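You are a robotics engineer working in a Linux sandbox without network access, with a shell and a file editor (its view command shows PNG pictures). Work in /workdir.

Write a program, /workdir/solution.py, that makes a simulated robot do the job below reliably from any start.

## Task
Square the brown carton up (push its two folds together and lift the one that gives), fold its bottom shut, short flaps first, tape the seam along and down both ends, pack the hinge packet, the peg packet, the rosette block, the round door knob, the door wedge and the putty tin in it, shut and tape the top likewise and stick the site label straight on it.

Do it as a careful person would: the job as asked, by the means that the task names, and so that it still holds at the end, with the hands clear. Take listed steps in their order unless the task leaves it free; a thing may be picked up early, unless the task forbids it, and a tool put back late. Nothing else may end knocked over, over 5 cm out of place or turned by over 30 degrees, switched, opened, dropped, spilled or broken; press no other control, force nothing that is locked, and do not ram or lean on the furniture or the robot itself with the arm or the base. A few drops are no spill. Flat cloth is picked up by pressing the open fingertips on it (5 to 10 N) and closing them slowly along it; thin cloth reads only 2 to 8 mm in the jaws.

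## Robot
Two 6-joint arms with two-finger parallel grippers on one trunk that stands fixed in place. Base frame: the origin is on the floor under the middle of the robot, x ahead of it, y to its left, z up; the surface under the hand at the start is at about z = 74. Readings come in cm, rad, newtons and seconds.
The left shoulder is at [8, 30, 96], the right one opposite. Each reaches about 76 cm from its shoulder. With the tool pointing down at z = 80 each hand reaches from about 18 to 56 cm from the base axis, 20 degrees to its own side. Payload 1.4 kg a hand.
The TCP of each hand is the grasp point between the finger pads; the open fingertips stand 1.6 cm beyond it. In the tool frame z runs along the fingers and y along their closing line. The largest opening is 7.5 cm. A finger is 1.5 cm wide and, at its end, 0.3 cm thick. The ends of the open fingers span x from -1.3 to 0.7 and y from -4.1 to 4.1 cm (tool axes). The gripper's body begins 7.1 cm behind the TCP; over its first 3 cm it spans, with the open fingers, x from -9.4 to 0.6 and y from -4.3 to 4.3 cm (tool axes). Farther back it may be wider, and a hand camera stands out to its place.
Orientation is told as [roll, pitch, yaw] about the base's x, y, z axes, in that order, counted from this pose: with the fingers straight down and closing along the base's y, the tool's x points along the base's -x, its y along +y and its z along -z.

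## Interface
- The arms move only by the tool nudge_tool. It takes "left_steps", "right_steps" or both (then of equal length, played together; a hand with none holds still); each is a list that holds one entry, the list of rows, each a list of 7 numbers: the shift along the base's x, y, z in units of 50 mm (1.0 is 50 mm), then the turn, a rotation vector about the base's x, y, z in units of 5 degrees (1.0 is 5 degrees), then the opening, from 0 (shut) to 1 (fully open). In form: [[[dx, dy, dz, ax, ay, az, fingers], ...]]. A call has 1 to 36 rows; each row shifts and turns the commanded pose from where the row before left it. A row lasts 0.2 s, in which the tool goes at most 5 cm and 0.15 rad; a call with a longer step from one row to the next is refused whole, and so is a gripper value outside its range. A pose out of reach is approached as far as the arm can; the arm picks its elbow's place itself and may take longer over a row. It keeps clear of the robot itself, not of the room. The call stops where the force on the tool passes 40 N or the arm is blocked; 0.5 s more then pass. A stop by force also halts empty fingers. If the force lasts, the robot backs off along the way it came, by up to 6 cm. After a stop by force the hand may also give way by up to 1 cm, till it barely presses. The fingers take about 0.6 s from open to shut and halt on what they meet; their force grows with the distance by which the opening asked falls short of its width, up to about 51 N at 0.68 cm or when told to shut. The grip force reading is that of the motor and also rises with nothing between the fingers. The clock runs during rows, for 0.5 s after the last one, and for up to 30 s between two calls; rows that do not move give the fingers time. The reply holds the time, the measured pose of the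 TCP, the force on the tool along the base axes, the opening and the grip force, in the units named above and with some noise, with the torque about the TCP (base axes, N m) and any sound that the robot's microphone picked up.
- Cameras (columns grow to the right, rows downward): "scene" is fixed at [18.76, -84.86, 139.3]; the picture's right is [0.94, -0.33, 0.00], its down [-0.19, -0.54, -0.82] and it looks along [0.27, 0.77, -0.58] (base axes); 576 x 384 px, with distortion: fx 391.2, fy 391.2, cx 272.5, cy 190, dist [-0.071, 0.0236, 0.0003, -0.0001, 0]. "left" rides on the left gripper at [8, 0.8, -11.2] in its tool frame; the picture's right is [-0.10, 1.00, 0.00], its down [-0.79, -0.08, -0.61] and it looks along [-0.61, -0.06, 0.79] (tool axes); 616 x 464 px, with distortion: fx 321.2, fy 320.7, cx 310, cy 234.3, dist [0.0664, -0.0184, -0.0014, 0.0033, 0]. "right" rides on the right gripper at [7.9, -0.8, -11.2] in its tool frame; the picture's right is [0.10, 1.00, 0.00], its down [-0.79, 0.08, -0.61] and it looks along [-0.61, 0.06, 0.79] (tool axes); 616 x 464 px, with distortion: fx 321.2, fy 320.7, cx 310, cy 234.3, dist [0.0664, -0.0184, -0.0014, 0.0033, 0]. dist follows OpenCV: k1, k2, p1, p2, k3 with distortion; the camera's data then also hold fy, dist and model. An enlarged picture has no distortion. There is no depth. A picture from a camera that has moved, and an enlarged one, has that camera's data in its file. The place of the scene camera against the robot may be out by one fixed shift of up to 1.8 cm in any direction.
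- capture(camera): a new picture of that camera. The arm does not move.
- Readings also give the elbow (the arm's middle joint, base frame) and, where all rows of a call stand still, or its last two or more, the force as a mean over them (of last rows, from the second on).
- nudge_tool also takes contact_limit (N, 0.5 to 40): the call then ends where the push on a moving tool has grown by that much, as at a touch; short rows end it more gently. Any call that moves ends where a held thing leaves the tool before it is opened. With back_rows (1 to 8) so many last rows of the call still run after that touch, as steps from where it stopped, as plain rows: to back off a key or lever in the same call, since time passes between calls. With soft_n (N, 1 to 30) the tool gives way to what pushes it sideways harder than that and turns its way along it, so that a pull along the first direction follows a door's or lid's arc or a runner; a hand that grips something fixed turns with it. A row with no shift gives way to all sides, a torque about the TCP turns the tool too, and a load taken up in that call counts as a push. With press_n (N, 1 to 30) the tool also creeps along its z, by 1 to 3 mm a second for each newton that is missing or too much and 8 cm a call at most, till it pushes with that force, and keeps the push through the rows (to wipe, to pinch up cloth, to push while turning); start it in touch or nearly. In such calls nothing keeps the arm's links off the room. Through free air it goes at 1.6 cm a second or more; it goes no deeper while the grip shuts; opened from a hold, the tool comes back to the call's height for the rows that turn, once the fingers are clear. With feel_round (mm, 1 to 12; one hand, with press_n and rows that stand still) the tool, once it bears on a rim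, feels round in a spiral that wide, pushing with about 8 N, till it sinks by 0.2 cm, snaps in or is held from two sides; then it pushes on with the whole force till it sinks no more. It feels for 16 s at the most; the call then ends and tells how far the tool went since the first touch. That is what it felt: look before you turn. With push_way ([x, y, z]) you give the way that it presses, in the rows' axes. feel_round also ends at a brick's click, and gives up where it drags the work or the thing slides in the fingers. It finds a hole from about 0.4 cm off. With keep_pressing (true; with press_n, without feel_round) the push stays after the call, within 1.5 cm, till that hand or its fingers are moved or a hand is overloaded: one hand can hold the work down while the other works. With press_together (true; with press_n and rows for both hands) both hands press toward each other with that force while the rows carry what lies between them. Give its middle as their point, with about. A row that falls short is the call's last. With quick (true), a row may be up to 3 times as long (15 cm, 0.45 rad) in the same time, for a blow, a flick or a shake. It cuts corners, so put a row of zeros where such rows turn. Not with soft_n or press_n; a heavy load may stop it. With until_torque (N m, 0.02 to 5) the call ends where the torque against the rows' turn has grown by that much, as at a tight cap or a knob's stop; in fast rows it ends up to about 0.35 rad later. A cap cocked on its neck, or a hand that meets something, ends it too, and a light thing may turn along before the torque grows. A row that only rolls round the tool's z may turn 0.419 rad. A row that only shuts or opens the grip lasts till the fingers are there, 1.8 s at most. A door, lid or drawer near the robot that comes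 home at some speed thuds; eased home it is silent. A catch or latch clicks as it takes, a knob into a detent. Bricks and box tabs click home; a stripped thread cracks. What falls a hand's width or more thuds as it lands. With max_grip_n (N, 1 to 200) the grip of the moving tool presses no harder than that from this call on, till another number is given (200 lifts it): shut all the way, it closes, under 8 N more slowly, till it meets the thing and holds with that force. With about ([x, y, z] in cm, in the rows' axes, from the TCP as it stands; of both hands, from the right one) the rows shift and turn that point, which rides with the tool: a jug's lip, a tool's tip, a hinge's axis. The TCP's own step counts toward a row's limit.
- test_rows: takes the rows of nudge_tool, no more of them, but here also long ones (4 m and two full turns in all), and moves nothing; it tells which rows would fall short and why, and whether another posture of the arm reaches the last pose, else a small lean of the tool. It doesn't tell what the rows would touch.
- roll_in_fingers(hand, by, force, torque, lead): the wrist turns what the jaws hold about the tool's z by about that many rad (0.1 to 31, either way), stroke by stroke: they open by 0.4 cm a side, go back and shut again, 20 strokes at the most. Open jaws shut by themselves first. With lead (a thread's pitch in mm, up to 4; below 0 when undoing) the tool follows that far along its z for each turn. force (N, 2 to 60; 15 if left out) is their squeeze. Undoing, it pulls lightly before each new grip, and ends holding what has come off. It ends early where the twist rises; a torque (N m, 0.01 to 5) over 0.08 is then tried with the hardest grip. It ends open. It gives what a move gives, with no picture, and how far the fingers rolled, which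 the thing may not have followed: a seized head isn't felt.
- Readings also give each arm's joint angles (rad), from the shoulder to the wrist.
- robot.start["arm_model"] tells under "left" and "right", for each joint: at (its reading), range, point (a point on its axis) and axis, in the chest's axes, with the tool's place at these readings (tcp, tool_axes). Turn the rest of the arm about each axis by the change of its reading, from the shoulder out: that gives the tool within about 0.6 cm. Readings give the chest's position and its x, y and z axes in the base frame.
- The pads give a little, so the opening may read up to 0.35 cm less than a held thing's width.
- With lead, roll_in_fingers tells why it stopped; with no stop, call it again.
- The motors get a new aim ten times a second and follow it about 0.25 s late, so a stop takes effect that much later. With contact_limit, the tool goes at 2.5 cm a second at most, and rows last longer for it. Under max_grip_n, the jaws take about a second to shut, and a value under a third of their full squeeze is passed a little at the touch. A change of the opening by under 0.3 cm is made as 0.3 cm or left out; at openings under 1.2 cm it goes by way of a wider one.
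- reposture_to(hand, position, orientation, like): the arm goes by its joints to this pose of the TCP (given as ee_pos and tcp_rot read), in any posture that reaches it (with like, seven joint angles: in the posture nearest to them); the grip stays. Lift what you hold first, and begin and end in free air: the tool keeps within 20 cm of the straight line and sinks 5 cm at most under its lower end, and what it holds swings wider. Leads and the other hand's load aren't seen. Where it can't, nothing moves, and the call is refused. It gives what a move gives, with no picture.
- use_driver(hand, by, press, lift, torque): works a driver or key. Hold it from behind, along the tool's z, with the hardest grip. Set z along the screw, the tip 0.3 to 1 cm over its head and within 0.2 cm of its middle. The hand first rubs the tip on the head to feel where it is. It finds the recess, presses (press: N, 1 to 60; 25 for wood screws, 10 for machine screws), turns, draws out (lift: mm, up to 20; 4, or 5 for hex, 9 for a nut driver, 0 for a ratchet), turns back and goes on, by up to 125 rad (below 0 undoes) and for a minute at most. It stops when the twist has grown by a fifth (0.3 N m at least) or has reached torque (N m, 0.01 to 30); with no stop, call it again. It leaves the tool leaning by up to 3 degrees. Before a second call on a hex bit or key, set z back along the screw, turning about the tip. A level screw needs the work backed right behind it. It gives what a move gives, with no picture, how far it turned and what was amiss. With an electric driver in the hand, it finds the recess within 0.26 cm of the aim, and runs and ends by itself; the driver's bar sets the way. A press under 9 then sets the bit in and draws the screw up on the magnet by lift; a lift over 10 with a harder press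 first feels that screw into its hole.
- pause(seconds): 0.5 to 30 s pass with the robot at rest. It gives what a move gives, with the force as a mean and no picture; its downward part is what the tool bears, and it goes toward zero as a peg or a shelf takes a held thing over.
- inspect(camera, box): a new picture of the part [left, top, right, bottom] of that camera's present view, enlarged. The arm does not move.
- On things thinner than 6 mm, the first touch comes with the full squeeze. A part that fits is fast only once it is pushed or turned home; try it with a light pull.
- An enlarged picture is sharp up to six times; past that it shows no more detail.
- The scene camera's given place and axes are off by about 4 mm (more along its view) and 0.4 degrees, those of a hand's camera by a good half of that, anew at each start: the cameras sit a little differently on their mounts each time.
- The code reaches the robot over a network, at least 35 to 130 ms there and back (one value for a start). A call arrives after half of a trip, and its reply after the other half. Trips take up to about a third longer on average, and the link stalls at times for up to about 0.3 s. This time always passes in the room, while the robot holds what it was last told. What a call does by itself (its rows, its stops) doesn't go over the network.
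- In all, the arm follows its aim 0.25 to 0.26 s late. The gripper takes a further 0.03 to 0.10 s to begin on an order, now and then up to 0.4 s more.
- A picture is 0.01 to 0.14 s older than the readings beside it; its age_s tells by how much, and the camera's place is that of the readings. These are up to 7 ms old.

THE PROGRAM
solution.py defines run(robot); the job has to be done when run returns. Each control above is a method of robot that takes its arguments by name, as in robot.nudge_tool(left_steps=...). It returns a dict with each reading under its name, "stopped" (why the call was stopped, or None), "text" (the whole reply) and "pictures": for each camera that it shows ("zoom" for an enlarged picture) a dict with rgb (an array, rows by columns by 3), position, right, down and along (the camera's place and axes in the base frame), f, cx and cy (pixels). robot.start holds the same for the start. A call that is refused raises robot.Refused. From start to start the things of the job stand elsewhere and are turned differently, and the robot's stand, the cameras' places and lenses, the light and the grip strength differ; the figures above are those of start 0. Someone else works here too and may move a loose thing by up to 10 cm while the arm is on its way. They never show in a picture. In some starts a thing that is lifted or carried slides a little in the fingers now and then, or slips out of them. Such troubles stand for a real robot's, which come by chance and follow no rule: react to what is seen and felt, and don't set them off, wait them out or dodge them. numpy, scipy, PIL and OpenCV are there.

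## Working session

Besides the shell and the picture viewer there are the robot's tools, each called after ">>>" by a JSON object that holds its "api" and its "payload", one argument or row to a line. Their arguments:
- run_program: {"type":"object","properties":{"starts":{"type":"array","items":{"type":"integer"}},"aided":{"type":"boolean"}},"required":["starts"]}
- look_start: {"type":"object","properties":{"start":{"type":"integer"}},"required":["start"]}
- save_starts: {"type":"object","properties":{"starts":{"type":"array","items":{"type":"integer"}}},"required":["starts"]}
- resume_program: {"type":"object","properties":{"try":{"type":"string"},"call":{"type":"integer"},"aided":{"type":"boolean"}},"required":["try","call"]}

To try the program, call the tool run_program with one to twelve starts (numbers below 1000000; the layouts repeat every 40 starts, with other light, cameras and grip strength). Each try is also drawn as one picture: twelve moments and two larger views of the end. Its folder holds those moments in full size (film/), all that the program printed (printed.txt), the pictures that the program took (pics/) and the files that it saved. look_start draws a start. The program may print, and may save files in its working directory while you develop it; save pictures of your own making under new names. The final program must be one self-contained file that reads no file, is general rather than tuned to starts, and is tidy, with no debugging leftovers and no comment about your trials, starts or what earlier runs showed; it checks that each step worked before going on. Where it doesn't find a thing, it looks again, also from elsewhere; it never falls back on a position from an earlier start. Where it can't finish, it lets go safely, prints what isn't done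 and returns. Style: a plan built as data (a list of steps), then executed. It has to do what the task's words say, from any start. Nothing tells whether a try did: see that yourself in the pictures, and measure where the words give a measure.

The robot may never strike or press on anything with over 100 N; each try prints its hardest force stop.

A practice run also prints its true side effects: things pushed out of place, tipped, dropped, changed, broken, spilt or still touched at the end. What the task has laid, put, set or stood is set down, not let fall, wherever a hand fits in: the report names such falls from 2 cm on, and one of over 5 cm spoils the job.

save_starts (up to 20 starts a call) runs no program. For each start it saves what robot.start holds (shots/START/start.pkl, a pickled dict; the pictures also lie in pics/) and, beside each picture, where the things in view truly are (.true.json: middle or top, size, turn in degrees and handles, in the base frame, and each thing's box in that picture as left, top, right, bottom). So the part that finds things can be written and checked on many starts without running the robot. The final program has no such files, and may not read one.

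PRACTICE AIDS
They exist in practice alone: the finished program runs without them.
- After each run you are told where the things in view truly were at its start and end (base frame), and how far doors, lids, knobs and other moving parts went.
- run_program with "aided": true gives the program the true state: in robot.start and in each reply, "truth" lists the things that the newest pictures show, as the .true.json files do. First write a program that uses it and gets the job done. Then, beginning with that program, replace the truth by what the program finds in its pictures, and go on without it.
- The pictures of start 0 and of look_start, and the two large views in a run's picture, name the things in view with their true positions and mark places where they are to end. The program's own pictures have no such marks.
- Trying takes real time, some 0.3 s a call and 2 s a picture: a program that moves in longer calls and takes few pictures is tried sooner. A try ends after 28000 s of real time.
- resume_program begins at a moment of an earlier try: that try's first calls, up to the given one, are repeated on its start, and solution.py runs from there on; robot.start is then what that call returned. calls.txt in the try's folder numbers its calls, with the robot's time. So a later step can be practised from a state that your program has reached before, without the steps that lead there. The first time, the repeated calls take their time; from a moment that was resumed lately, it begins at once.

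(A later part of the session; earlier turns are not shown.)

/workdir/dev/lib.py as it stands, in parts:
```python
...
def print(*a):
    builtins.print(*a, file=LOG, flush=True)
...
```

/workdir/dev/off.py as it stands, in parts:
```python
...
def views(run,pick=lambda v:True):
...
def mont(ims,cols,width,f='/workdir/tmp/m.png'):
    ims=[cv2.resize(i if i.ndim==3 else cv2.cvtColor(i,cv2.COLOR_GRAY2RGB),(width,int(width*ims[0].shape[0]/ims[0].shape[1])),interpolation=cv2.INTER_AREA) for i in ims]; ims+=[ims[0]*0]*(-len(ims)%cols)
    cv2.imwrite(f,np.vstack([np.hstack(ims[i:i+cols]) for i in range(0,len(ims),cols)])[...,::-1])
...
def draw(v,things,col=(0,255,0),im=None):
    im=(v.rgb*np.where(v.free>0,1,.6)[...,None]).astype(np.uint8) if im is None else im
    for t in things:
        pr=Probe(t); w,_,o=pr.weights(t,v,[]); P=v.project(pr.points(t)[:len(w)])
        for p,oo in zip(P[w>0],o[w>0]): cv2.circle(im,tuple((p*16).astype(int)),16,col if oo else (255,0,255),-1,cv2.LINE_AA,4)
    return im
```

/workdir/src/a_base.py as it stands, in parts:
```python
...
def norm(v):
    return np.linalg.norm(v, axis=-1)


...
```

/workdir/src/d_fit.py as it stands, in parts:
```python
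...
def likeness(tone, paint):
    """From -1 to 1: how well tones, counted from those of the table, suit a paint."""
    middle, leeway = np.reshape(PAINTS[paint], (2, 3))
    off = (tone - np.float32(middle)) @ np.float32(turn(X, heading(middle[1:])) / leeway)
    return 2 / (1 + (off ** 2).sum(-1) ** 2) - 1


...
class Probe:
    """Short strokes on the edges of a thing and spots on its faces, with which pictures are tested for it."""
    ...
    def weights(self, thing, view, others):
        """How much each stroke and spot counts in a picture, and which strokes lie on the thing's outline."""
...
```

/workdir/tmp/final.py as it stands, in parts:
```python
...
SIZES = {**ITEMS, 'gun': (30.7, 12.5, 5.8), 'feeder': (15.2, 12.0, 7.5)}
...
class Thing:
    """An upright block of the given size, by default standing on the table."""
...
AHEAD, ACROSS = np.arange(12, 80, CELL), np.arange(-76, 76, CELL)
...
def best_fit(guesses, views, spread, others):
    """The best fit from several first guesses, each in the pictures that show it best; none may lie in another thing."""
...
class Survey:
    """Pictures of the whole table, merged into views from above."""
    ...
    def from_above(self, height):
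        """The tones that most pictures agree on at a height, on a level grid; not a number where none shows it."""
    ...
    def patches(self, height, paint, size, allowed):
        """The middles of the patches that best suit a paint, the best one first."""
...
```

```bash
cd /workdir; cut -c1-200 runs/113_start21/log.txt | head -40; ls runs/113_start21 runs/113_start21/pics | head -30; sed -n 95,104p runs/113_start21/calls.txt | cut -c1-260
```

```text
== 0 calibrate t=50.0 call=35 cpu=7 mb=305
tf [-0.47 -0.23  0.46] edges [ 20. -69.  55.]
   seen xy=[43.4 -7.7] yaw=-13 skew=-88 up=[0 0 0 0] m=0.12[  0.63   0.98 627.92] | err [0. 0.] 0 sk 0 fl [0 0 0 0] lo [0 0 0 0]
   seen feeder [ 29.4 -75.1] 0 m=-0.10[  0.11   0.92 105.94] | err [ -9.7 -21.8] 1
   seen feeder [ 71.3 -24.5] 86 m=-0.07[  0.14   0.94 243.69] | err [32.2 28.8] 86
   !! t=135 right hand out of reach, approached as far as the arm can: row 18 (row 18: the arm would meet the other arm; short by 1.5 cm and 0.017 rad) || 
   !! t=135 right hand out of reach, approached as far as the arm can: row 1 (row 1: the arm would meet the other arm; short by 4.0 cm and 0.052 rad) || 
   !! REFUSED reposture_to it found no way there; nothing moved
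   !! t=136 right hand out of reach, approached as far as the arm can: row 1 (row 1: the arm would meet the other arm; short by 0.9 cm and 0.035 rad) || 
   !! t=179 right hand out of reach, approached as far as the arm can: row 25 (row 25: the arm would meet the other arm; short by 1.8 cm and 0.07 rad) || 
   !! t=180 right hand out of reach, approached as far as the arm can: row 1 (row 1: the arm would meet the other arm; short by 2.0 cm and 0.07 rad) || 
   !! t=181 right hand out of reach, approached as far as the arm can: row 1 (row 1: the arm would meet the other arm; short by 2.0 cm and 0.07 rad) || 
   !! t=182 right hand out of reach, approached as far as the arm can: row 1 (row 1: the arm would meet the other arm; short by 2.0 cm and 0.07 rad) || 
   !! t=182 right hand out of reach, approached as far as the arm can: row 1 (row 1: the arm would meet the other arm; short by 2.0 cm and 0.07 rad) || 
   !! t=183 right hand out of reach, approached as far as the arm can: row 1 (row 1: the arm would meet the other arm; short by 2.0 cm and 0.07 rad) || 
   !! t=184 right hand out of reach, approached as far as the arm can: row 1 (row 1: the arm would meet the other arm; short by 2.0 cm and 0.07 rad) || 
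   !! t=185 right hand out of reach, approached as far as the arm can: row 1 (row 1: the arm would meet the other arm; short by 2.0 cm and 0.07 rad) || 
   !! t=186 right hand out of reach, approached as far as the arm can: row 1 (row 1: the arm would meet the other arm; short by 2.0 cm and 0.07 rad) || 
FAILED in 1 take_stock t=186 call=101 Trouble('a move was stopped')  | send:294 < send:2450 < move:338 < go:376 < travel:840 < look_round:1107 < take_stock:1121
[fail] t=186 l p=[46.5 17.3 96.2] dp=[ 0.1 -0.1  0. ] dR=[ 0.  0. -0.] P=[ 0.4  0.1 -0.4] op=7.51 q=[ 35  35  74  71 125 -65] lag=[ 0  1  0  0  1 -1]
[fail] t=186 r p=[ 46.  -21.2  96.4] dp=[0. 0. 0.] dR=[0. 0. 0.] P=[-0.6  0.8  1.3] op=7.51 q=[ 30  32  78  70 122 -62] lag=[ 0  1 -1  1  1 -1]
   seen xy=[43.2 -7.8] yaw=-13 skew=-88 up=[0 0 0 0] m=0.12[  0.6    0.97 217.74] | err [-0.1 -0.1] -0 sk 0 fl [0 0 0 0] lo [0 0 0 0]
== -1 recover t=198.5 call=108 cpu=2 mb=493
   seen xy=[43.4 -7.7] yaw=-13 skew=-88 up=[0 0 0 0] m=0.12[  0.63   0.98 627.92] | err [ 0. -0.] 0 sk 0 fl [0 0 0 0] lo [0 0 0 0]
   seen feeder [ 29.4 -75.1] 0 m=-0.10[  0.11   0.92 105.94] | err [ -9.7 -21.8] 1
   seen feeder [ 71.3 -24.5] 86 m=-0.06[  0.15   0.96 243.68] | err [32.2 28.8] 86
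   !! t=284 right hand out of reach, approached as far as the arm can: row 18 (row 18: the arm would meet the other arm; short by 1.5 cm and 0.017 rad) || 
   !! t=285 right hand out of reach, approached as far as the arm can: row 1 (row 1: the arm would meet the other arm; short by 4.0 cm and 0.035 rad) || 
   !! REFUSED reposture_to it found no way there; nothing moved
   !! t=286 right hand out of reach, approached as far as the arm can: row 1 (row 1: the arm would meet the other arm; short by 1.2 cm and 0.052 rad) || 
   !! t=329 right hand out of reach, approached as far as the arm can: row 25 (row 25: the arm would meet the other arm; short by 1.8 cm and 0.07 rad) || 
   !! t=330 right hand out of reach, approached as far as the arm can: row 1 (row 1: the arm would meet the other arm; short by 2.0 cm and 0.07 rad) || 
   !! t=330 right hand out of reach, approached as far as the arm can: row 1 (row 1: the arm would meet the other arm; short by 1.9 cm and 0.07 rad) || 
   !! t=331 right hand out of reach, approached as far as the arm can: row 1 (row 1: the arm would meet the other arm; short by 2.0 cm and 0.07 rad) || 
   !! t=332 right hand out of reach, approached as far as the arm can: row 1 (row 1: the arm would meet the other arm; short by 2.0 cm and 0.07 rad) || 
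   !! t=333 right hand out of reach, approached as far as the arm can: row 1 (row 1: the arm would meet the other arm; short by 2.0 cm and 0.07 rad) || 
   !! t=334 right hand out of reach, approached as far as the arm can: row 1 (row 1: the arm would meet the other arm; short by 1.9 cm and 0.07 rad) || 
   !! t=334 right hand out of reach, approached as far as the arm can: row 1 (row 1: the arm would meet the other arm; short by 2.0 cm and 0.07 rad) || 
   !! t=335 right hand out of reach, approached as far as the arm can: row 1 (row 1: the arm would meet the other arm; short by 1.9 cm and 0.07 rad) || 
FAILED in 1 take_stock t=335 call=176 Trouble('a move was stopped')  | send:294 < send:2450 < move:338 < go:376 < travel:840 < look_round:1107 < take_stock:1121
runs/113_start21:
calls.txt
film
film.png
index.pkl
lag.txt
log.txt
pics
printed.txt
solution.py
state.pkl
views.pkl

runs/113_start21/pics:
000_left.json
000_left.png
000_right.json
000_right.png
000_scene.json
000_scene.png
004_left.json
004_left.png
005_right.json
005_right.png
007_left.json
007_left.png
008_right.json
008_right.png
011_left.json
011_left.png
95 180.9 s nudge_tool
96 181.7 s nudge_tool
97 182.5 s nudge_tool
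98 183.3 s nudge_tool
99 184.1 s nudge_tool
100 184.8 s nudge_tool
101 185.6 s nudge_tool
102 185.7 s capture
103 187.2 s pause
104 188.4 s nudge_tool
```

View /workdir/runs/113_start21/film.png

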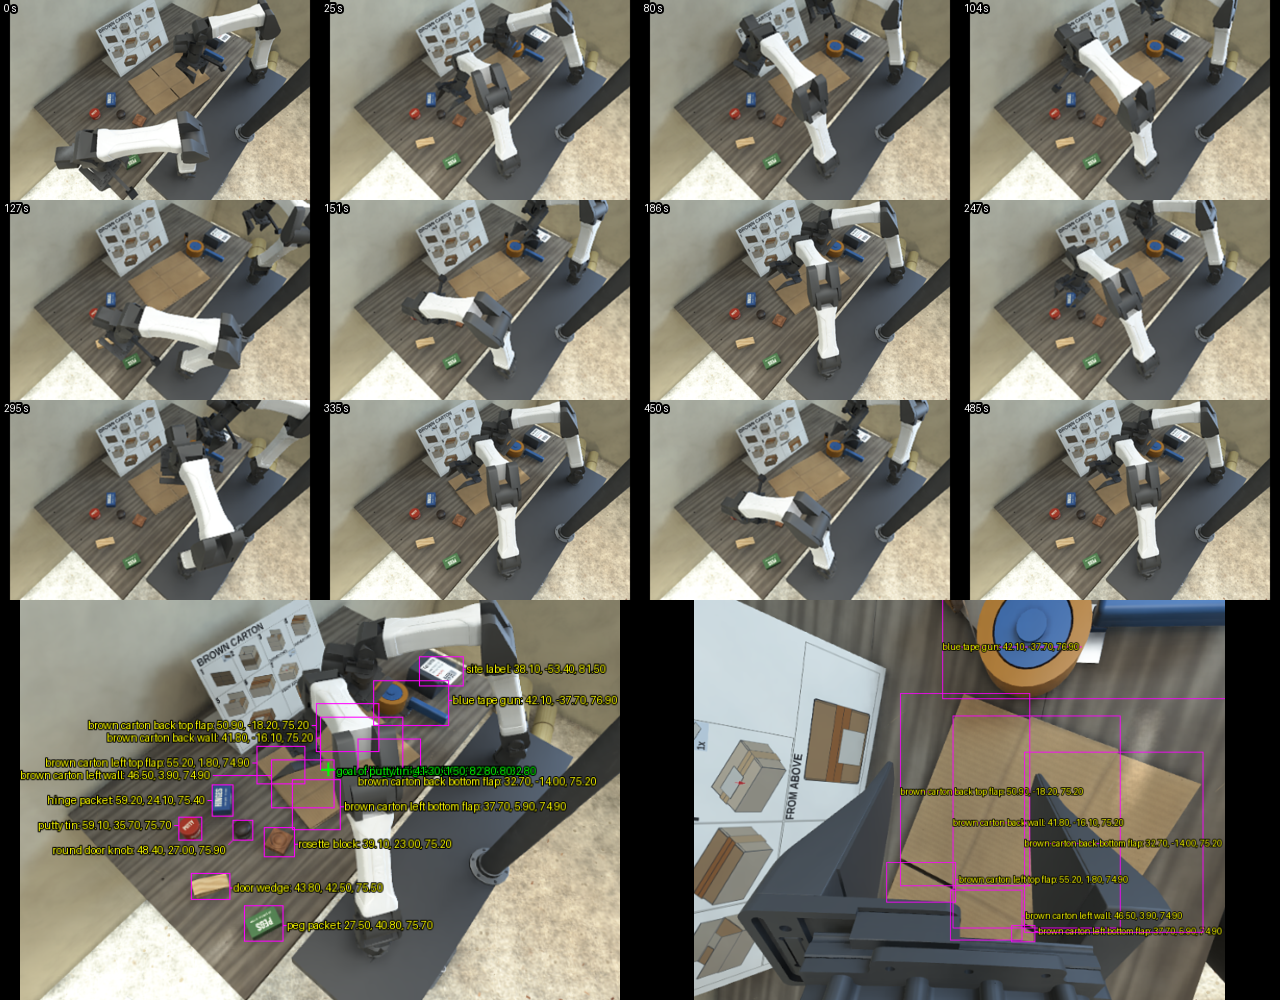

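```bash
cd /workdir; cat dev/off.py; cat dev/x2.py; cat dev/b.sh; ls dev; ls shots | tr '\n' ' '
```

```text
"""offline: from off import *  -> all of src + views(run)"""
import sys,glob,pickle,os,json,time,numpy as np
np.set_printoptions(precision=2,suppress=True,linewidth=170,legacy='1.25')
exec(''.join(open(f).read() for f in sorted(glob.glob('/workdir/src/*.py'))))
def note(*a): print(*a)
import types
SOL = sys.modules['sol'] = types.ModuleType('sol')
for _c in (Thing, Carton, Label): _c.__module__ = 'sol'; setattr(SOL, _c.__name__, _c)
def views(run,pick=lambda v:True):
    d=f'/workdir/runs/{run}'; D=pickle.load(open(d+'/views.pkl','rb'))
    if not os.path.exists(d+'/sums.pkl'): pickle.dump({int(cv2.imread(f).sum()):f for f in glob.glob(d+'/pics/*.png')},open(d+'/sums.pkl','wb'))
    S=pickle.load(open(d+'/sums.pkl','rb')); out=[]
    for w in D['views']:
        v=View.__new__(View); v.__dict__.update(w)
        if not pick(v) or v.sum not in S: continue
        v.file=S[v.sum]; v.rgb=cv2.imread(v.file)[...,::-1].copy(); v.free=np.full(v.rgb.shape[:2],255,np.uint8)
        v.maps={}
        if v.camera in HANDS: cv2.fillPoly(v.free,[FINGER_OUTLINE],0)
        if hasattr(v,'table'): v.hide_arms()
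        out.append(v)
    return out,D
def mont(ims,cols,width,f='/workdir/tmp/m.png'):
    ims=[cv2.resize(i if i.ndim==3 else cv2.cvtColor(i,cv2.COLOR_GRAY2RGB),(width,int(width*ims[0].shape[0]/ims[0].shape[1])),interpolation=cv2.INTER_AREA) for i in ims]; ims+=[ims[0]*0]*(-len(ims)%cols)
    cv2.imwrite(f,np.vstack([np.hstack(ims[i:i+cols]) for i in range(0,len(ims),cols)])[...,::-1])
def recal(run):
    """survey views of a run, calibrated afresh (cached)"""
    V,D=views(run); f=f'/workdir/runs/{run}/cal.pkl'; V=V[:22]
    if not os.path.exists(f):
        for v in V: v.eye,v.axes=v.given
        found,_=adjust(V[1:]); V[0].correct(None,found['scene'][1]); pickle.dump((found,[(v.eye,v.axes) for v in V]),open(f,'wb'))
    found,P=pickle.load(open(f,'rb'))
    for v,p in zip(V,P): v.eye,v.axes=p; v.arms={h:(q+found[h][0],o) for h,(q,o) in v.arms.items()}
    return V,D
def poly(im,v,P,col=(0,255,0),k=1,closed=True):
    P=np.array(P); Q=np.vstack([np.linspace(a,b,12) for a,b in zip(P,np.roll(P,-1,0))][:None if closed else -1]); px=v.project(Q)*k+(k-1)/2
    for a,b in zip(px,px[1:]):
        if np.isfinite(a+b).all() and abs(a).max()<1e4: cv2.line(im,tuple((a*16).astype(int)),tuple((b*16).astype(int)),col,1,cv2.LINE_AA,4)
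def drawblock(im,v,t,col=(0,255,0),k=1):
    C=lambda z:[t.centre+t.axes@(t.size/2*vec(a,b,z)) for a,b in((1,1),(1,-1),(-1,-1),(-1,1))]
    poly(im,v,C(1),col,k); poly(im,v,C(-1),col,k)
    for a,b in zip(C(1),C(-1)): poly(im,v,[a,b],col,k,False)
def snap(run,name,nth=0):
    S=[s for s in pickle.load(open(f'/workdir/runs/{run}/state.pkl','rb')).values() if s['name']==name][nth]
    b=Bot.__new__(Bot); b.arm={h:Arm.__new__(Arm) for h in HANDS}
    for h in HANDS: b.arm[h].__dict__.update(S['arms'][h])
    b.left,b.right=b.arm['left'],b.arm['right']; b.things,b.known=S['things'],S['known']; return b

def draw(v,things,col=(0,255,0),im=None):
    im=(v.rgb*np.where(v.free>0,1,.6)[...,None]).astype(np.uint8) if im is None else im
    for t in things:
        pr=Probe(t); w,_,o=pr.weights(t,v,[]); P=v.project(pr.points(t)[:len(w)])
        for p,oo in zip(P[w>0],o[w>0]): cv2.circle(im,tuple((p*16).astype(int)),16,col if oo else (255,0,255),-1,cv2.LINE_AA,4)
    return im
def run(robot): dev_play(robot, PLAN)
#!/bin/bash
cd /workdir; cat src/*.py dev/aid.py dev/truth.py "$@" > solution.py; python3 -m py_compile solution.py
aid.py
b.sh
ba.py
bb.py
bc.py
c.sh
c1.py
cal_test.py
col.py
d.sh
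dry.py
dv.py
e1.py
e10.py
e11.py
e12.py
e13.py
e14.py
e2.py
e3.py
e4.py
e5.py
e6.py
e7.py
e8.py
e9.py
ed.py
fin.py
geo.py
l.sh
last.sh
lay.py
lays.py
lib.py
mk.sh
off.py
p.sh
r.py
s.sh
s1.py
s2.py
s3.py
s3_old.py
sq.py
sq2.py
t.sh
t1.py
tn.py
truth.py
v.sh
x1.py
x2.py
x3.py
x4.py
x5.py
0 1 10 11 12 13 14 15 16 17 18 19 2 3 4 5 6 7 8 9 
```

```bash
cd /workdir; cat > tmp/f21.py <<'E'
import sys; sys.path.insert(0,'dev')
from off import *
V,D=views('113_start21'); print(len(V), D.keys())
V=V[:22]
S=Survey(V)
top=S.from_above(7.5); like=np.nan_to_num(likeness(top,'white'),nan=-1)
t0=np.nan_to_num(top[...,0]); 
i,j=np.argmin(abs(AHEAD-38.5)),np.argmin(abs(ACROSS+53.3))
print('tones at label',top[i-8:i+9:2,j,0], np.nanmedian(top[i-10:i+11,j-7:j+8].reshape(-1,3),0), np.nanpercentile(top[i-10:i+11,j-7:j+8,0],80), V[0].table, V[1].table)
print([p for p in S.patches(7.5,'white',8,np.ones(like.shape,bool)&(ACROSS<-15)&(AHEAD<70)[:,None])])
f=Thing(SIZES['feeder'],(39.2,-53.3),0,name='feeder')
ims=[np.uint8(np.clip((t0+1)*110,0,255))[::-1,::-1],np.uint8((like+1)*127)[::-1,::-1]]
ims=[cv2.resize(cv2.cvtColor(i,cv2.COLOR_GRAY2RGB),(616,464)) for i in ims]
R=sorted(V,key=lambda v:-Probe(f).weights(f,v,[])[0].sum()/norm(f.centre-v.eye))[:4]
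ims+=[draw(v,[f]) for v in R]
mont(ims,3,520)
print(best_fit([f],V,[2,2,25],[])[1])
E
timeout 300 python3 tmp/f21.py
```

```text
116 dict_keys(['views', 'truth', 'offset'])
tones at label [0.44 0.95 0.95 0.88 0.95 0.63 0.95 0.71 0.96] [ 0.94 -0.05  0.09] 0.95204353 [ 4.57  0.04 -0.12] [ 4.59  0.   -0.08]
[array([ 69.6, -69.6,  74. ]), array([ 28., -76.,  74.]), array([ 69.6, -27.6,  74. ]), array([ 52. , -70.8,  74. ])]
0.07278123055736566
```

View /workdir/tmp/m.png

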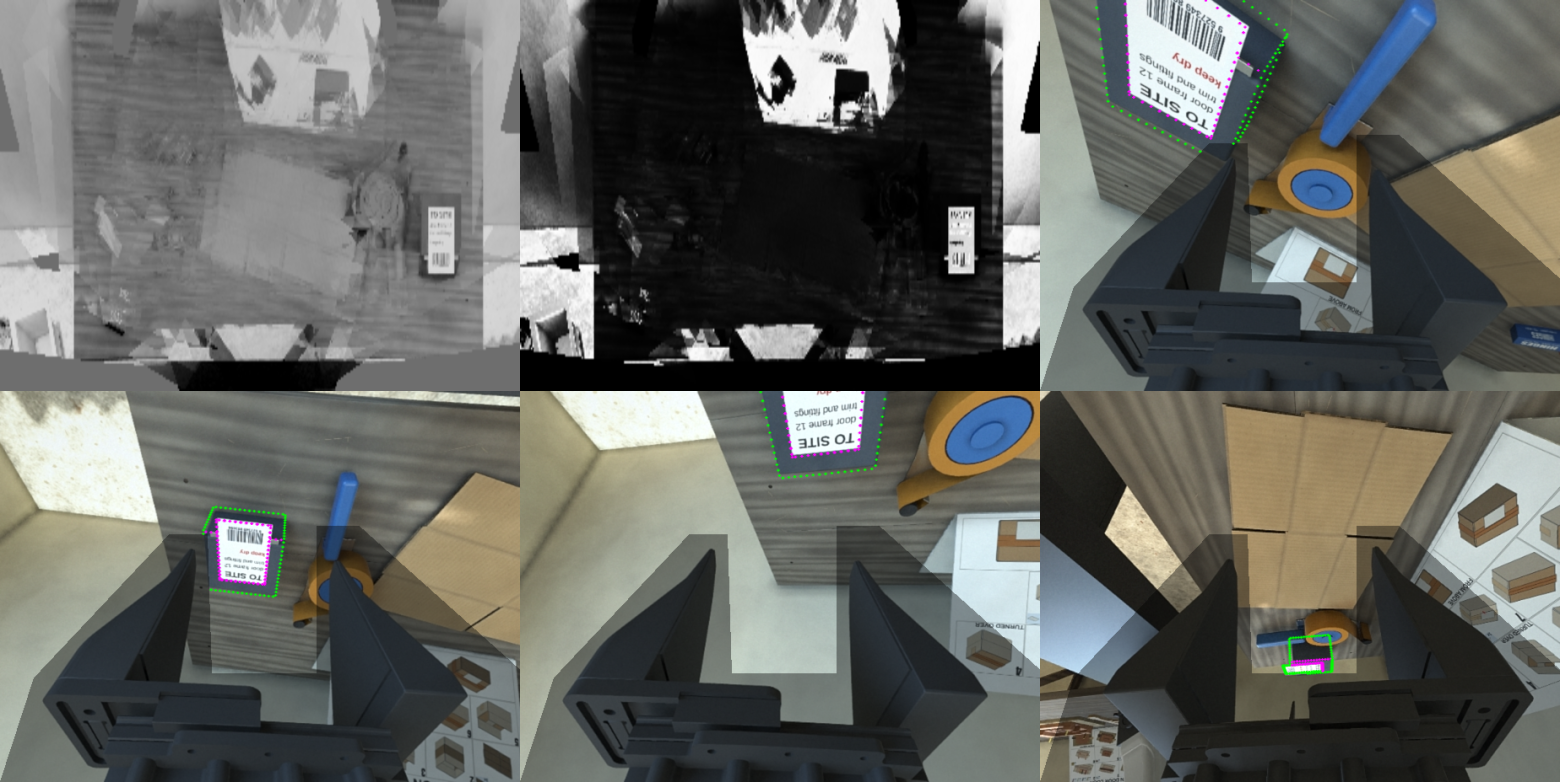

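View /workdir/runs/113_start25/film.png

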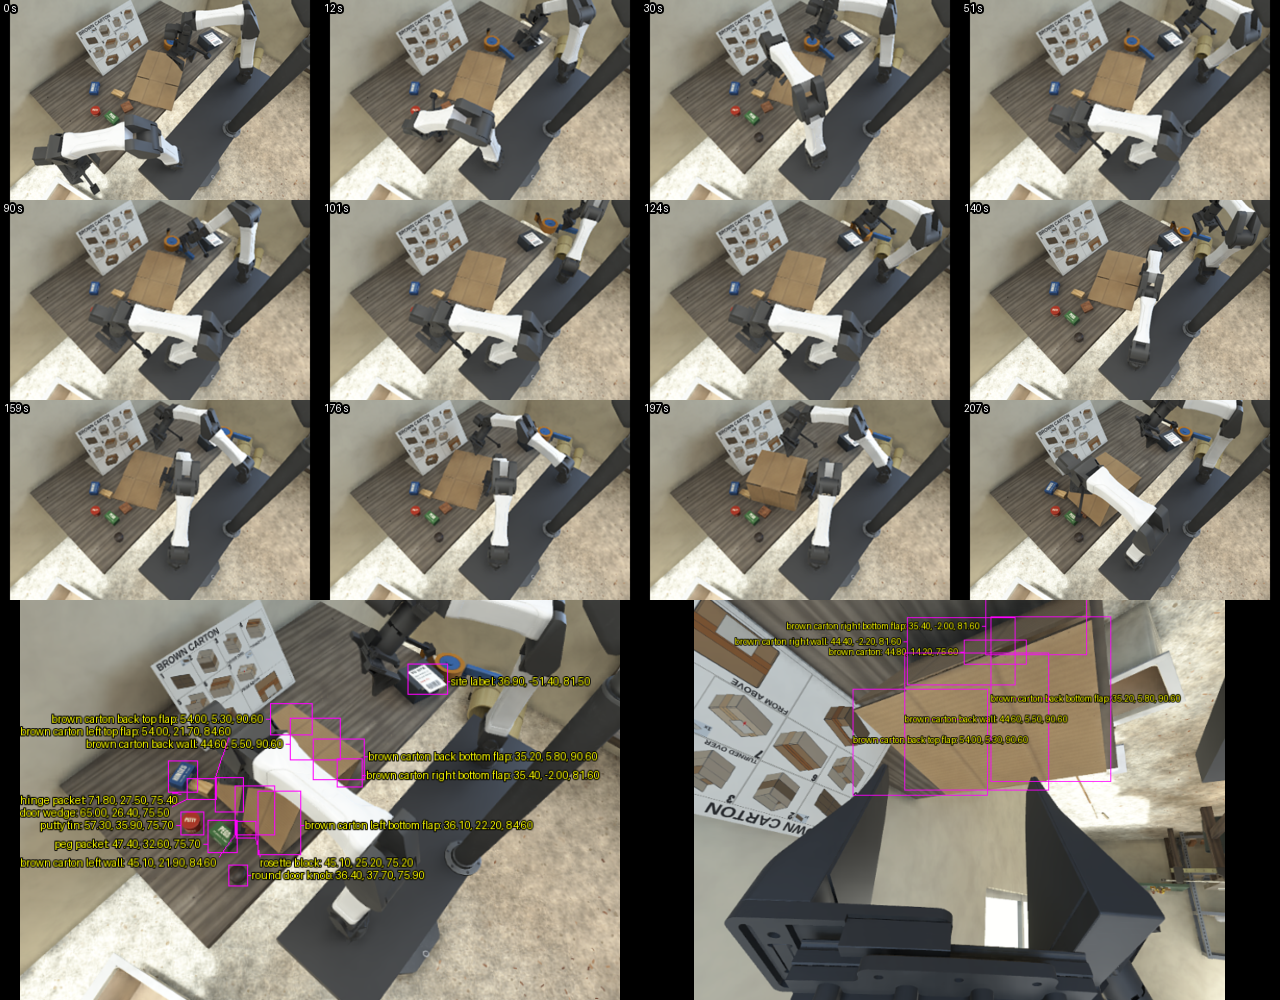

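```bash
cd /workdir; grep -v '^\[' runs/113_start25/log.txt | cut -c1-170 | head -60; cat dev/dry.py; cat dev/d.sh
```

```text
== 0 calibrate t=51.0 call=35 cpu=9 mb=309
tf [-0.01  0.24 -0.56] edges [ 29. -70.  55.]
   seen xy=[46.7 -6.3] yaw=24 skew=-88 up=[0 0 0 0] m=0.13[  0.67   0.98 541.63] | err [0. 0.] 0 sk 0 fl [0 0 0 0] lo [0 0 0 0]
== 1 take_stock t=51.0 call=35 cpu=38 mb=365
   seen gun [ 54.1 -33.5] -8 m=0.09[ 0.52  0.79 51.44] | err [ 0.3 -0.1] 3
park 1.81 [ 32.43 -67.78  76.9 ] 16
   seen gun [ 54.8 -33.7] -9 m=0.09[ 0.48  0.79 43.83] | err [ 0.9 -0.4] 2
   <taken> t=95  centre err [-1.  -0.1 -0. ] rot [-0.  0. -1.]
   <over> t=102  centre err [-1.1  0.1 -0.5] rot [-0.  0. -1.]
   <laid>  off [-0.5 -0.6  0. ] yaw -0.56 tilt 0
== 2 park_gun t=107.0 call=51 cpu=3 mb=401
== 3 clear_work_place t=107.0 call=51 cpu=0 mb=401
   seen xy=[47.  -6.5] yaw=24 skew=-88 up=[0 0 0 0] m=0.12[ 0.6   0.98 57.03] | err [ 0.3 -0.3] -0 sk 0 fl [0 0 0 0] lo [0 0 0 0]
FAILED in 4 bring_carton t=112 call=52 Trouble('the left hand cannot reach [ 33. -13.  76.]')  | require:38 < solve:350 < solve:2459 < move:330 < go:376 < shove_ahead:127
   seen xy=[46.4 -6.3] yaw=24 skew=-87 up=[0 0 0 0] m=0.13[  0.7    0.98 197.67] | err [-0.3  0. ] -0 sk 1 fl [0 0 0 0] lo [0 0 0 0]
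== -1 recover t=128.1 call=60 cpu=2 mb=448
   seen xy=[46.9 -6.3] yaw=24 skew=-87 up=[0 0 0 0] m=0.13[ 0.73  0.98 54.08] | err [ 0.2 -0. ] -0 sk 1 fl [0 0 0 0] lo [0 0 0 0]
FAILED in 4 bring_carton t=140 call=67 Trouble('the left hand cannot reach [ 35. -11.  76.]')  | require:38 < solve:350 < solve:2459 < move:330 < go:376 < shove_ahead:127
   seen xy=[53.2 -0.6] yaw=23 skew=-88 up=[0 0 0 0] m=0.12[  0.6    0.99 291.45] | err [-0.3  0.1] -0 sk 0 fl [0 0 0 0] lo [0 0 0 0]
== -1 recover t=153.7 call=73 cpu=2 mb=457
== 4 bring_carton t=153.7 call=73 cpu=0 mb=457
   seen xy=[53.6 -0.7] yaw=24 skew=-88 up=[0 0 0 0] m=0.11[  0.56   0.98 130.2 ] | err [0.1 0.1] 0 sk 0 fl [0 0 0 0] lo [0 0 0 0]
low -0.32 10.76
ledge -0.07 0.08
pressed -0.03
ledge -0.07 0.54
pressed 0.32
at fold [0.45 0.44 0.08]
   <40> t=187 xy=[53.2  1. ] yaw=24 skew=-58 up=[0 0 0 0] lo=[0 0 0 0] op 0.0 5.0
   <90> t=190 xy=[50.   7.9] yaw=25 skew=2 up=[0 0 0 0] lo=[0 0 0 0] op 0.0 4.99
   <139> t=193 xy=[47.6 13.1] yaw=25 skew=45 up=[0 0 0 0] lo=[0 0 0 0] op 0.0 4.96
   !! t=201 left hand out of reach, approached as far as the arm can: row 2 (row 2: the arm would meet the other arm; short by 0.6 cm and 0.0 rad) || 
   seen xy=[44.6  9.8] yaw=-1 skew=-30 up=[8 0 4 0] m=0.09[  0.34   0.93 227.06] | err [-0.2  0.2] 1 sk -7 fl [8 0 0 0] lo [0 0 0 0] DZ=1.0 TILT=7
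FAILED in 5 square_up t=204 call=105 Trouble('the carton has not stayed open')  | require:38 < square_up:1367
GAVE UP square the carton up Trouble('the carton has not stayed open')
"""dry run: python3 dev/dry.py exp.py layouts... -> reach margins and gaps per step"""
import sys,glob,pickle,json,os,numpy as np
os.makedirs('/workdir/tmp/dry',exist_ok=True); exp=os.path.abspath(sys.argv[1]); os.chdir('/workdir/tmp/dry')
W=[]
def DRY(b,hand,p,R=None,opening=None):
    if hand is None:
        if W:
            m=min(W,key=lambda w:w[0]); g=min(W,key=lambda w:w[1]); c=min(W,key=lambda w:w[2][0]); out=[]
            if m[0]<-.005: out.append(f'margin {m[0]:.2f} {m[3][0]} {m[4].round()} q={np.degrees(m[5]).round()} L{m[6]}')
            if g[1]<0.5: out.append(f'arms {g[1]:.1f} L{g[6]}')
            if c[2][0]<0.7: out.append(f'{c[2][1]} {c[2][0]:.1f} {c[3][0]} {c[4].round()} L{c[6]}')
            if out: print(f'  {K} {p}:',' | '.join(out))
        W.clear(); b.known['target']=None; return
    q,mg=joints(hand,p,R); B=body(hand,q,7.5*opening); AT[hand]=B; o='left' if hand=='right' else 'right'
    H=np.vstack([B,moved(b.arm[hand].held,p,R)]); f=sys._getframe()
    while f.f_code.co_name in('DRY','solve','move','go','both'): f=f.f_back
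    cl=[(room(B[:-3],[PLATFORM]),'platform')]+[(room(H,[t.block()]),n) for n,t in b.things.items() if n!='carton' and not (n==b.known.get('target'))]
    W.append((mg,gap(B,AT[o]) if o in AT else 9,min(cl),hand,p,q,f'{f.f_code.co_name}:{f.f_lineno-f.f_code.co_firstlineno}'+(f'<{f.f_back.f_code.co_name}' if f.f_code.co_name=='travel' else '')))
AT={}
exec(''.join(open(f).read() for f in sorted(glob.glob('/workdir/src/*.py'))+['/workdir/dev/aid.py','/workdir/dev/truth.py',exp]))
class Fake:
    Refused=Exception
    def __init__(s,k):
        s.start=pickle.load(open(f'/workdir/shots/{k}/start.pkl','rb')); s.r={k:v for k,v in s.start.items() if k!='pictures'}; s.r.update(text='',stopped=None); T={}
        for c in('scene','left','right'):
            for t in json.load(open(f'/workdir/shots/{k}/pics/000_{c}.true.json'))['things']: T[t['name']]=t
        for d in sorted(glob.glob(f'/workdir/runs/*_start{k}/views.pkl'))[:1]:
            for v in pickle.load(open(d,'rb'))['views'][:22]: T.update({n:t for n,t in v['truth'].items() if n not in T})
        if 'label feeder' not in T:
            l=T['site label']; T['label feeder']=dict(l,name='label feeder',centre=vec(*l['centre'])+2.6*turn(Z,l['yaw']+90)@X)
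        if 'blue tape gun' not in T: T['blue tape gun']=dict(name='blue tape gun',centre=[T['brown carton']['centre'][0]+3,T['brown carton']['centre'][1]-39,76.9],yaw=0,foot_top_z=[74])
        s.start['truth']=list(T.values()); s.pose={h:read_pose(s.r,h) for h in HANDS}
    def nudge_tool(s,**k):
        for h in HANDS:
            for row in k.get(h+'_steps',[[]])[0]:
                p,R=s.pose[h]; s.pose[h]=(p+5*vec(*row[:3]),spin(np.radians(5*vec(*row[3:6])))@R); s.r[h+'_opening']=max(row[6]*7.5,.27)
            s.r[h+'_ee_pos']=s.pose[h][0]; s.r[h+'_tcp_rot']=Rotation.from_matrix(s.pose[h][1]@DOWN).as_euler('xyz')
        s.r['t']+=.5+.2*max(len(k.get(h+'_steps',[[]])[0]) for h in HANDS); return dict(s.r)
    def pause(s,seconds): s.r['t']+=seconds; return dict(s.r)
_n=note
def note(*a):
    pass
def calibrate(b): to_posture(b,REST)
def require(c,m,k=0):
    if not c and any(w in m for w in ('free way','no room','reach','drag')): print('  ',K,'REQ',m,sys._getframe(1).f_lineno,sys._getframe(3).f_code.co_name,sys._getframe(3).f_lineno)
def refit(b,*a,**k): b.known['last views']=[]; return True
def sight_roller(b): pass
def sight_label(b,e,s): return e,b.things['carton']
def taped(*a): return 1
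_cut=cut_tape
def cut_tape(b):
    b.go('right',rolling(b,14.6,1.5,10),rolling(b,14.6,-3,10)); b.heard='snap'; _cut(b)
PLAN=[(a,[(c,cut_tape if s is _cut else globals()[s.__name__],*r) for c,s,*r in st]) for a,st in PLAN]
Arm.has_lost=lambda *a:False
def roller_at(b):
    box,(p,R)=b.things['carton'],b.right.aim; r=(p+R@b.right.point-box.centre)@box.axes-(WALL+CARD)*Z; b.heard='rip rip'
    return r+3*Y*(0<r[2]<2 and r[1]<-13)
def take_stock(bot):
    T=bot.robot.truth; c=T['brown carton']
    bot.things['carton']=Carton(vec(*c['centre'])+8.5*turn(Z,c['yaw'])@X,c['yaw']+90,-90,-88)
    for n in SIZES:
        t=true_thing(T,n)
        if t: bot.things[n]=t
    e=[25,36,35,23,23.5,24,28.5,18,31,35,25,29,21,24,23.5,24,29,21,21,23][K]; r={5:-51,2:-53,7:-50,9:-50}.get(K,-58)
    bot.known['edges']=(e,r,r+124); bot.known['work place']=vec(np.clip(e+11,39,45),0,TABLE)
DevBot.look=lambda *a,**k:None
Arm.pose=lambda s:getattr(s,'aim',None) or chain(s.hand,s.angles())[:2]
Bot.settle=lambda *a:None
PLAN=[(a,[(c,globals()[s.__name__],*r) for c,s,*r in st]) for a,st in PLAN]
for K in (map(int,sys.argv[2:]) if sys.argv[2:] else range(20)):
    AT.clear(); W.clear(); f=Fake(K); run(f)
print('t',round(f.r['t']))
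#!/bin/bash
cd /workdir; (python3 dev/dry.py dev/x2.py ${1:-0 1 2 3 4 5 6 7 8} > tmp/d1.txt 2>&1 & python3 dev/dry.py dev/x2.py ${2:-9 11 12 13 14 15 16 17 18} > tmp/d2.txt 2>&1; wait); cat tmp/d1.txt tmp/d2.txt | grep -E "^ +[0-9]+ |FAILED|Error" | cut -c1-170 | uniq | sort -k2,2 -s | awk '{c[$2]++; if (c[$2]<=18) print}' | head -${N:-70}
```

>>> {"api": "save_starts", "payload": {
  "starts": [20,21,22,23,24,25,26,27]
}}

```text
shots/20: start.pkl, pics/000_scene.true.json, pics/000_right.true.json, pics/000_left.true.json
shots/21: start.pkl, pics/000_scene.true.json, pics/000_right.true.json, pics/000_left.true.json
shots/22: start.pkl, pics/000_scene.true.json, pics/000_right.true.json, pics/000_left.true.json
shots/23: start.pkl, pics/000_scene.true.json, pics/000_right.true.json, pics/000_left.true.json
shots/24: start.pkl, pics/000_scene.true.json, pics/000_right.true.json, pics/000_left.true.json
shots/25: start.pkl, pics/000_scene.true.json, pics/000_right.true.json, pics/000_left.true.json
shots/26: start.pkl, pics/000_scene.true.json, pics/000_right.true.json, pics/000_left.true.json
shots/27: start.pkl, pics/000_scene.true.json, pics/000_right.true.json, pics/000_left.true.json
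```

```bash
cd /workdir; cat dev/lays.py; cat dev/truth.py | head -120
```

```text
import sys; sys.path.insert(0,'/workdir/dev')
from off import *
def layout(k):
    T={}
    for c in('scene','left','right'):
        for t in json.load(open(f'/workdir/shots/{k}/pics/000_{c}.true.json'))['things']: T[t['name']]=t
    for d in sorted(glob.glob(f'/workdir/runs/*_start{k}/views.pkl'))[:1]:
        for v in pickle.load(open(d,'rb'))['views'][:22]: T.update({n:t for n,t in v['truth'].items() if n not in T})
    return T
if __name__=='__main__':
  for k in range(20):
    T=layout(k); s=f'{k:2d}'
    for n in ITEMS:
        if n in T:
            p=vec(*T[n]['centre'])-vec(6,30,0); s+=f" {n[:3]} {norm(p[:2]):.0f}@{heading(p):.0f}"+(f"/{abs(wrap(T[n]['yaw']-heading(p),TURNS[n] if TURNS[n]<360 else 180)):.0f}" if TURNS[n] else '')
    l=T['site label']; p=vec(*l['centre'])-vec(6,-30,0); f=T.get('carton leaflet')
    print(s,f"| lab {norm(p[:2]):.0f}@{heading(p):.0f}/{l['yaw']+90-heading(p):.0f}", f"leaf {np.round(f['centre'][:2])} {f['yaw']:.0f}" if f else '')


# ================================================================ DEV: truth stand-ins
def true_carton(P, like):
    return true_carton_(P.fresh, like) or true_carton_(P.truth, like)
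def true_carton_(T, like):
    """Carton from the truth, labelled like the expected one."""
    T = {tuple(n.split()[2:]): t for n, t in T.items() if n.startswith('brown carton') and 'inside' not in n}
    sk = [t['now'] if 'back' not in n else 180 - t['now'] for n, t in T.items() if n[-1:] == ('wall',)]
    skew = (np.mean(sk) if sk else like.skew + 90) - 90
    names = ('left', 'right', 'front', 'back')
    ang = lambda end: [T[(w, end, 'flap')]['now'] if (w, end, 'flap') in T else np.nan for w in names]
    c = Carton((0, 0), 0, 0, skew, np.nan_to_num(ang('bottom')), np.nan_to_num(ang('top')))
    own = c.own_panels().mean(1)
    keys = [('left', 'wall'), ('right', 'wall'), (), ('back', 'wall')] + [(w, e, 'flap') for e in ('bottom', 'top') for w in names]
    use = [i for i, k in enumerate(keys) if k in T]
    if len(use) < 3: return None
    A, B = own[use], np.array([T[keys[i]]['centre'] for i in use])
    C = Rotation.align_vectors(B - B.mean(0), A - A.mean(0))[0].as_matrix(); m = B.mean(0) - C @ A.mean(0)
    best = None
    for F, order in ((np.eye(3), [0, 1, 2, 3]), (np.diag([-1., -1, 1]), [1, 0, 3, 2]), (np.diag([-1., 1, -1]), [0, 1, 3, 2]), (np.diag([1., -1, -1]), [1, 0, 2, 3])):
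        fit = np.trace(like.axes.T @ C @ F)
        if best is None or fit > best[0]: best = (fit, F, order)
    _, F, order = best; C = C @ F; flip = F[2, 2] < 0
    up, lo = [np.array(ang(e))[order] for e in (('top', 'bottom') if flip else ('bottom', 'top'))]
    out = Carton(m, heading(C[:, 1]) - 90, like.pitch, -skew if flip else skew, np.where(np.isnan(up), like.upper, up), np.where(np.isnan(lo), like.lower, lo))
    out.yaw = wrap(out.yaw)
    return out, m[2] - out.centre[2], np.degrees(norm(rotvec(out.axes.T @ C)))
def tell(c, dz=0, tilt=0):
    return f'xy={c.place[:2].round(1)} yaw={c.yaw:.0f} skew={c.skew:.0f} up={c.upper.round().astype(int)} lo={c.lower.round().astype(int)}' + (f' DZ={dz:.1f} TILT={tilt:.0f}' if abs(dz) > .3 or tilt > 2.5 else '')
def spy(bot, tag, hands=()):
    if DRY: return
    r = true_carton(bot.robot, bot.things['carton']) if bot.robot.truth else None
    note(f'   <{tag}> t={bot.robot.t:.0f}', tell(to_robot(bot, r[0]), *r[1:]) if r else '', 'op', bot.left.opening, bot.right.opening)
    if hands: show(bot, tag, hands)
ALIAS = {'gun': 'blue tape gun', 'feeder': 'site label'}
def true_thing(T, name):
    t = T.get(ALIAS.get(name, name))
    if not t: return None
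    p = vec(*t['centre'])
    if name == 'feeder': return Thing(SIZES[name], p + turn(Z, t['yaw'] + 90) @ X, t['yaw'] + 90, name=name)
    return Thing(SIZES[name], p, t['yaw'], t['foot_top_z'][0], name=name)
def to_robot(bot, t):
    tf = bot.known.get('tf', NONE); F = turn(Z, tf[2])
    if isinstance(t, Carton): return t.but(place=F @ t.place + vec(*tf[:2], 0), yaw=t.yaw + tf[2])
    return Thing(t.size, F @ t.centre + vec(*tf[:2], 0), t.yaw + tf[2], t.foot, t.name)
def seen(bot, name, thing, merit, views=()):
    for v in views: v.expect, v.found, v.name = bot.things[name], thing, name
    s, P = '', bot.robot
    if name == 'carton':
        r = true_carton(P, thing) if P.truth else None
        if not r and 'brown carton' in P.truth and not views:
            c = P.truth['brown carton']; r = Carton(vec(*c['centre']) + 8.5 * turn(Z, c['yaw']) @ X, c['yaw'] + 90, -90, -88), 0, 0
        if r and 'tf' not in bot.known:
            d = wrap(thing.yaw - r[0].yaw); bot.known['tf'] = np.r_[(thing.place - turn(Z, d) @ r[0].place)[:2], d]; note('tf', bot.known['tf'], 'edges', np.round(bot.known['edges']))
        if r:
            t = to_robot(bot, r[0]); s = f' | err {(thing.place - t.place)[:2].round(1)} {wrap(thing.yaw - t.yaw):.0f} sk {thing.skew - t.skew:.0f} fl {(thing.upper - t.upper).round().astype(int)} lo {t.lower.round().astype(int)}' + (f' DZ={r[1]:.1f} TILT={r[2]:.0f}' if abs(r[1]) > .3 or r[2] > 2.5 else '')
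        return note(f'   seen {tell(thing).split(" lo=")[0]} m={merit:.2f}{getattr(merit, "parts", "")}{s}')
    t = true_thing(P.truth, name)
    if t:
        t = to_robot(bot, t); e = thing.centre - t.centre; a = wrap(thing.yaw - t.yaw, TURNS.get(name, 360) or 1e-3); s = f' | err {e[:2].round(1)} {a:.0f}'
        if not views and norm(e) < 1 and abs(a) < 5 and merit > 0.03: return
    elif not views and merit > 0.03: return
    note(f'   seen {name} {thing.centre[:2].round(1)} {thing.yaw:.0f} m={merit:.2f}{getattr(merit, "parts", "")}{s}')
def spy_gun(bot, tag):
    if DRY or 'blue tape gun' not in bot.robot.truth: return
    g = bot.robot.truth['blue tape gun']; tf = bot.known['tf']; M = lambda p: turn(Z, tf[2]) @ vec(*p) + vec(*tf[:2], 0); c = M(g['centre']); fresh = '' if 'blue tape gun' in bot.robot.fresh else 'STALE'
    if 'gun' in bot.things: return note(f'   <{tag}>', fresh, 'off', (c - bot.things['gun'].centre).round(1), 'yaw', wrap(g['yaw'] + tf[2] - bot.things['gun'].yaw), 'tilt', g['tilt'])
    p, R = bot.right.pose(); shift, axes = bot.known['gun in hand']; G = R @ axes; o = p + R @ shift
    d = M(g['handles'][0]) - c; r = np.cross(unit(G @ vec(-9.3, -1.74, 0)), unit(d)); true = c + spin(r) @ G @ ROLLER
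    t = true_carton(bot.robot, bot.things['carton']); box = to_robot(bot, t[0]); top = level(box.centre, bot.things['carton'].centre[2]) + (WALL + CARD) * Z
    note(f'   <{tag}> t={bot.robot.t:.0f}', fresh, 'centre err', (G.T @ (c - o)).round(1), 'rot', np.degrees(G.T @ r).round(), *(('roller', (box.axes.T @ (true - top)).round(1), 'P', bot.right.felt().round(), tell(to_robot(bot, t[0]), *t[1:])) if G[2, 0] < -.7 else ()))
def spy_item(bot, name, tag, want):
    P = bot.robot
    if DRY or name not in P.truth: return
    t = to_robot(bot, true_thing(P.truth, name)); F = want.axes if TURNS[name] else np.eye(3)
    note(f'   <{tag}> t={P.t:.0f}', name[:5], '' if name in P.fresh else 'STALE', 'err', ((t.centre - want.centre) @ np.eye(3))[:2].round(1), 'dz', t.foot - want.foot, 'yaw', round(wrap(t.yaw - want.yaw, TURNS[name] or 1e-3)), 'tilt', P.truth[name].get('tilt'), 'op', bot.left.opening)
def spy_label(bot, tag, box=None):
    if DRY: return
    P = bot.robot
    if not P.truth: return
    p, R = bot.right.pose(); c = P.capture(camera='scene')['pictures']['scene']; d = p - vec(*c['position']); z = d @ vec(*c['along'])
    u, v = c['cx'] + c['f'] * (d @ vec(*c['right'])) / z, c['cy'] + c['f'] * (d @ vec(*c['down'])) / z; w = 14 * c['f'] / z
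    try: P.inspect(camera='scene', box=[int(max(0, u - w)), int(max(0, v - w * .7)), int(min(575, u + w)), int(min(383, v + w * .7))])
    except Exception as e: note(e)
    P.capture(camera='right'); t = P.truth.get('site label'); tf = bot.known.get('tf', NONE)
    note(f'   <{tag}> t={P.t:.0f} tips', bot.right.tips().round(1), 'op', bot.right.opening, *(((turn(Z, tf[2]) @ vec(*t['centre']) + vec(*tf[:2], 0)).round(1), 'yaw', t['yaw'] + 90 + tf[2], 'tilt', t['tilt'], t['foot_top_z'], t['size'], '' if 'site label' in P.fresh else 'STALE') if t else ()))
```

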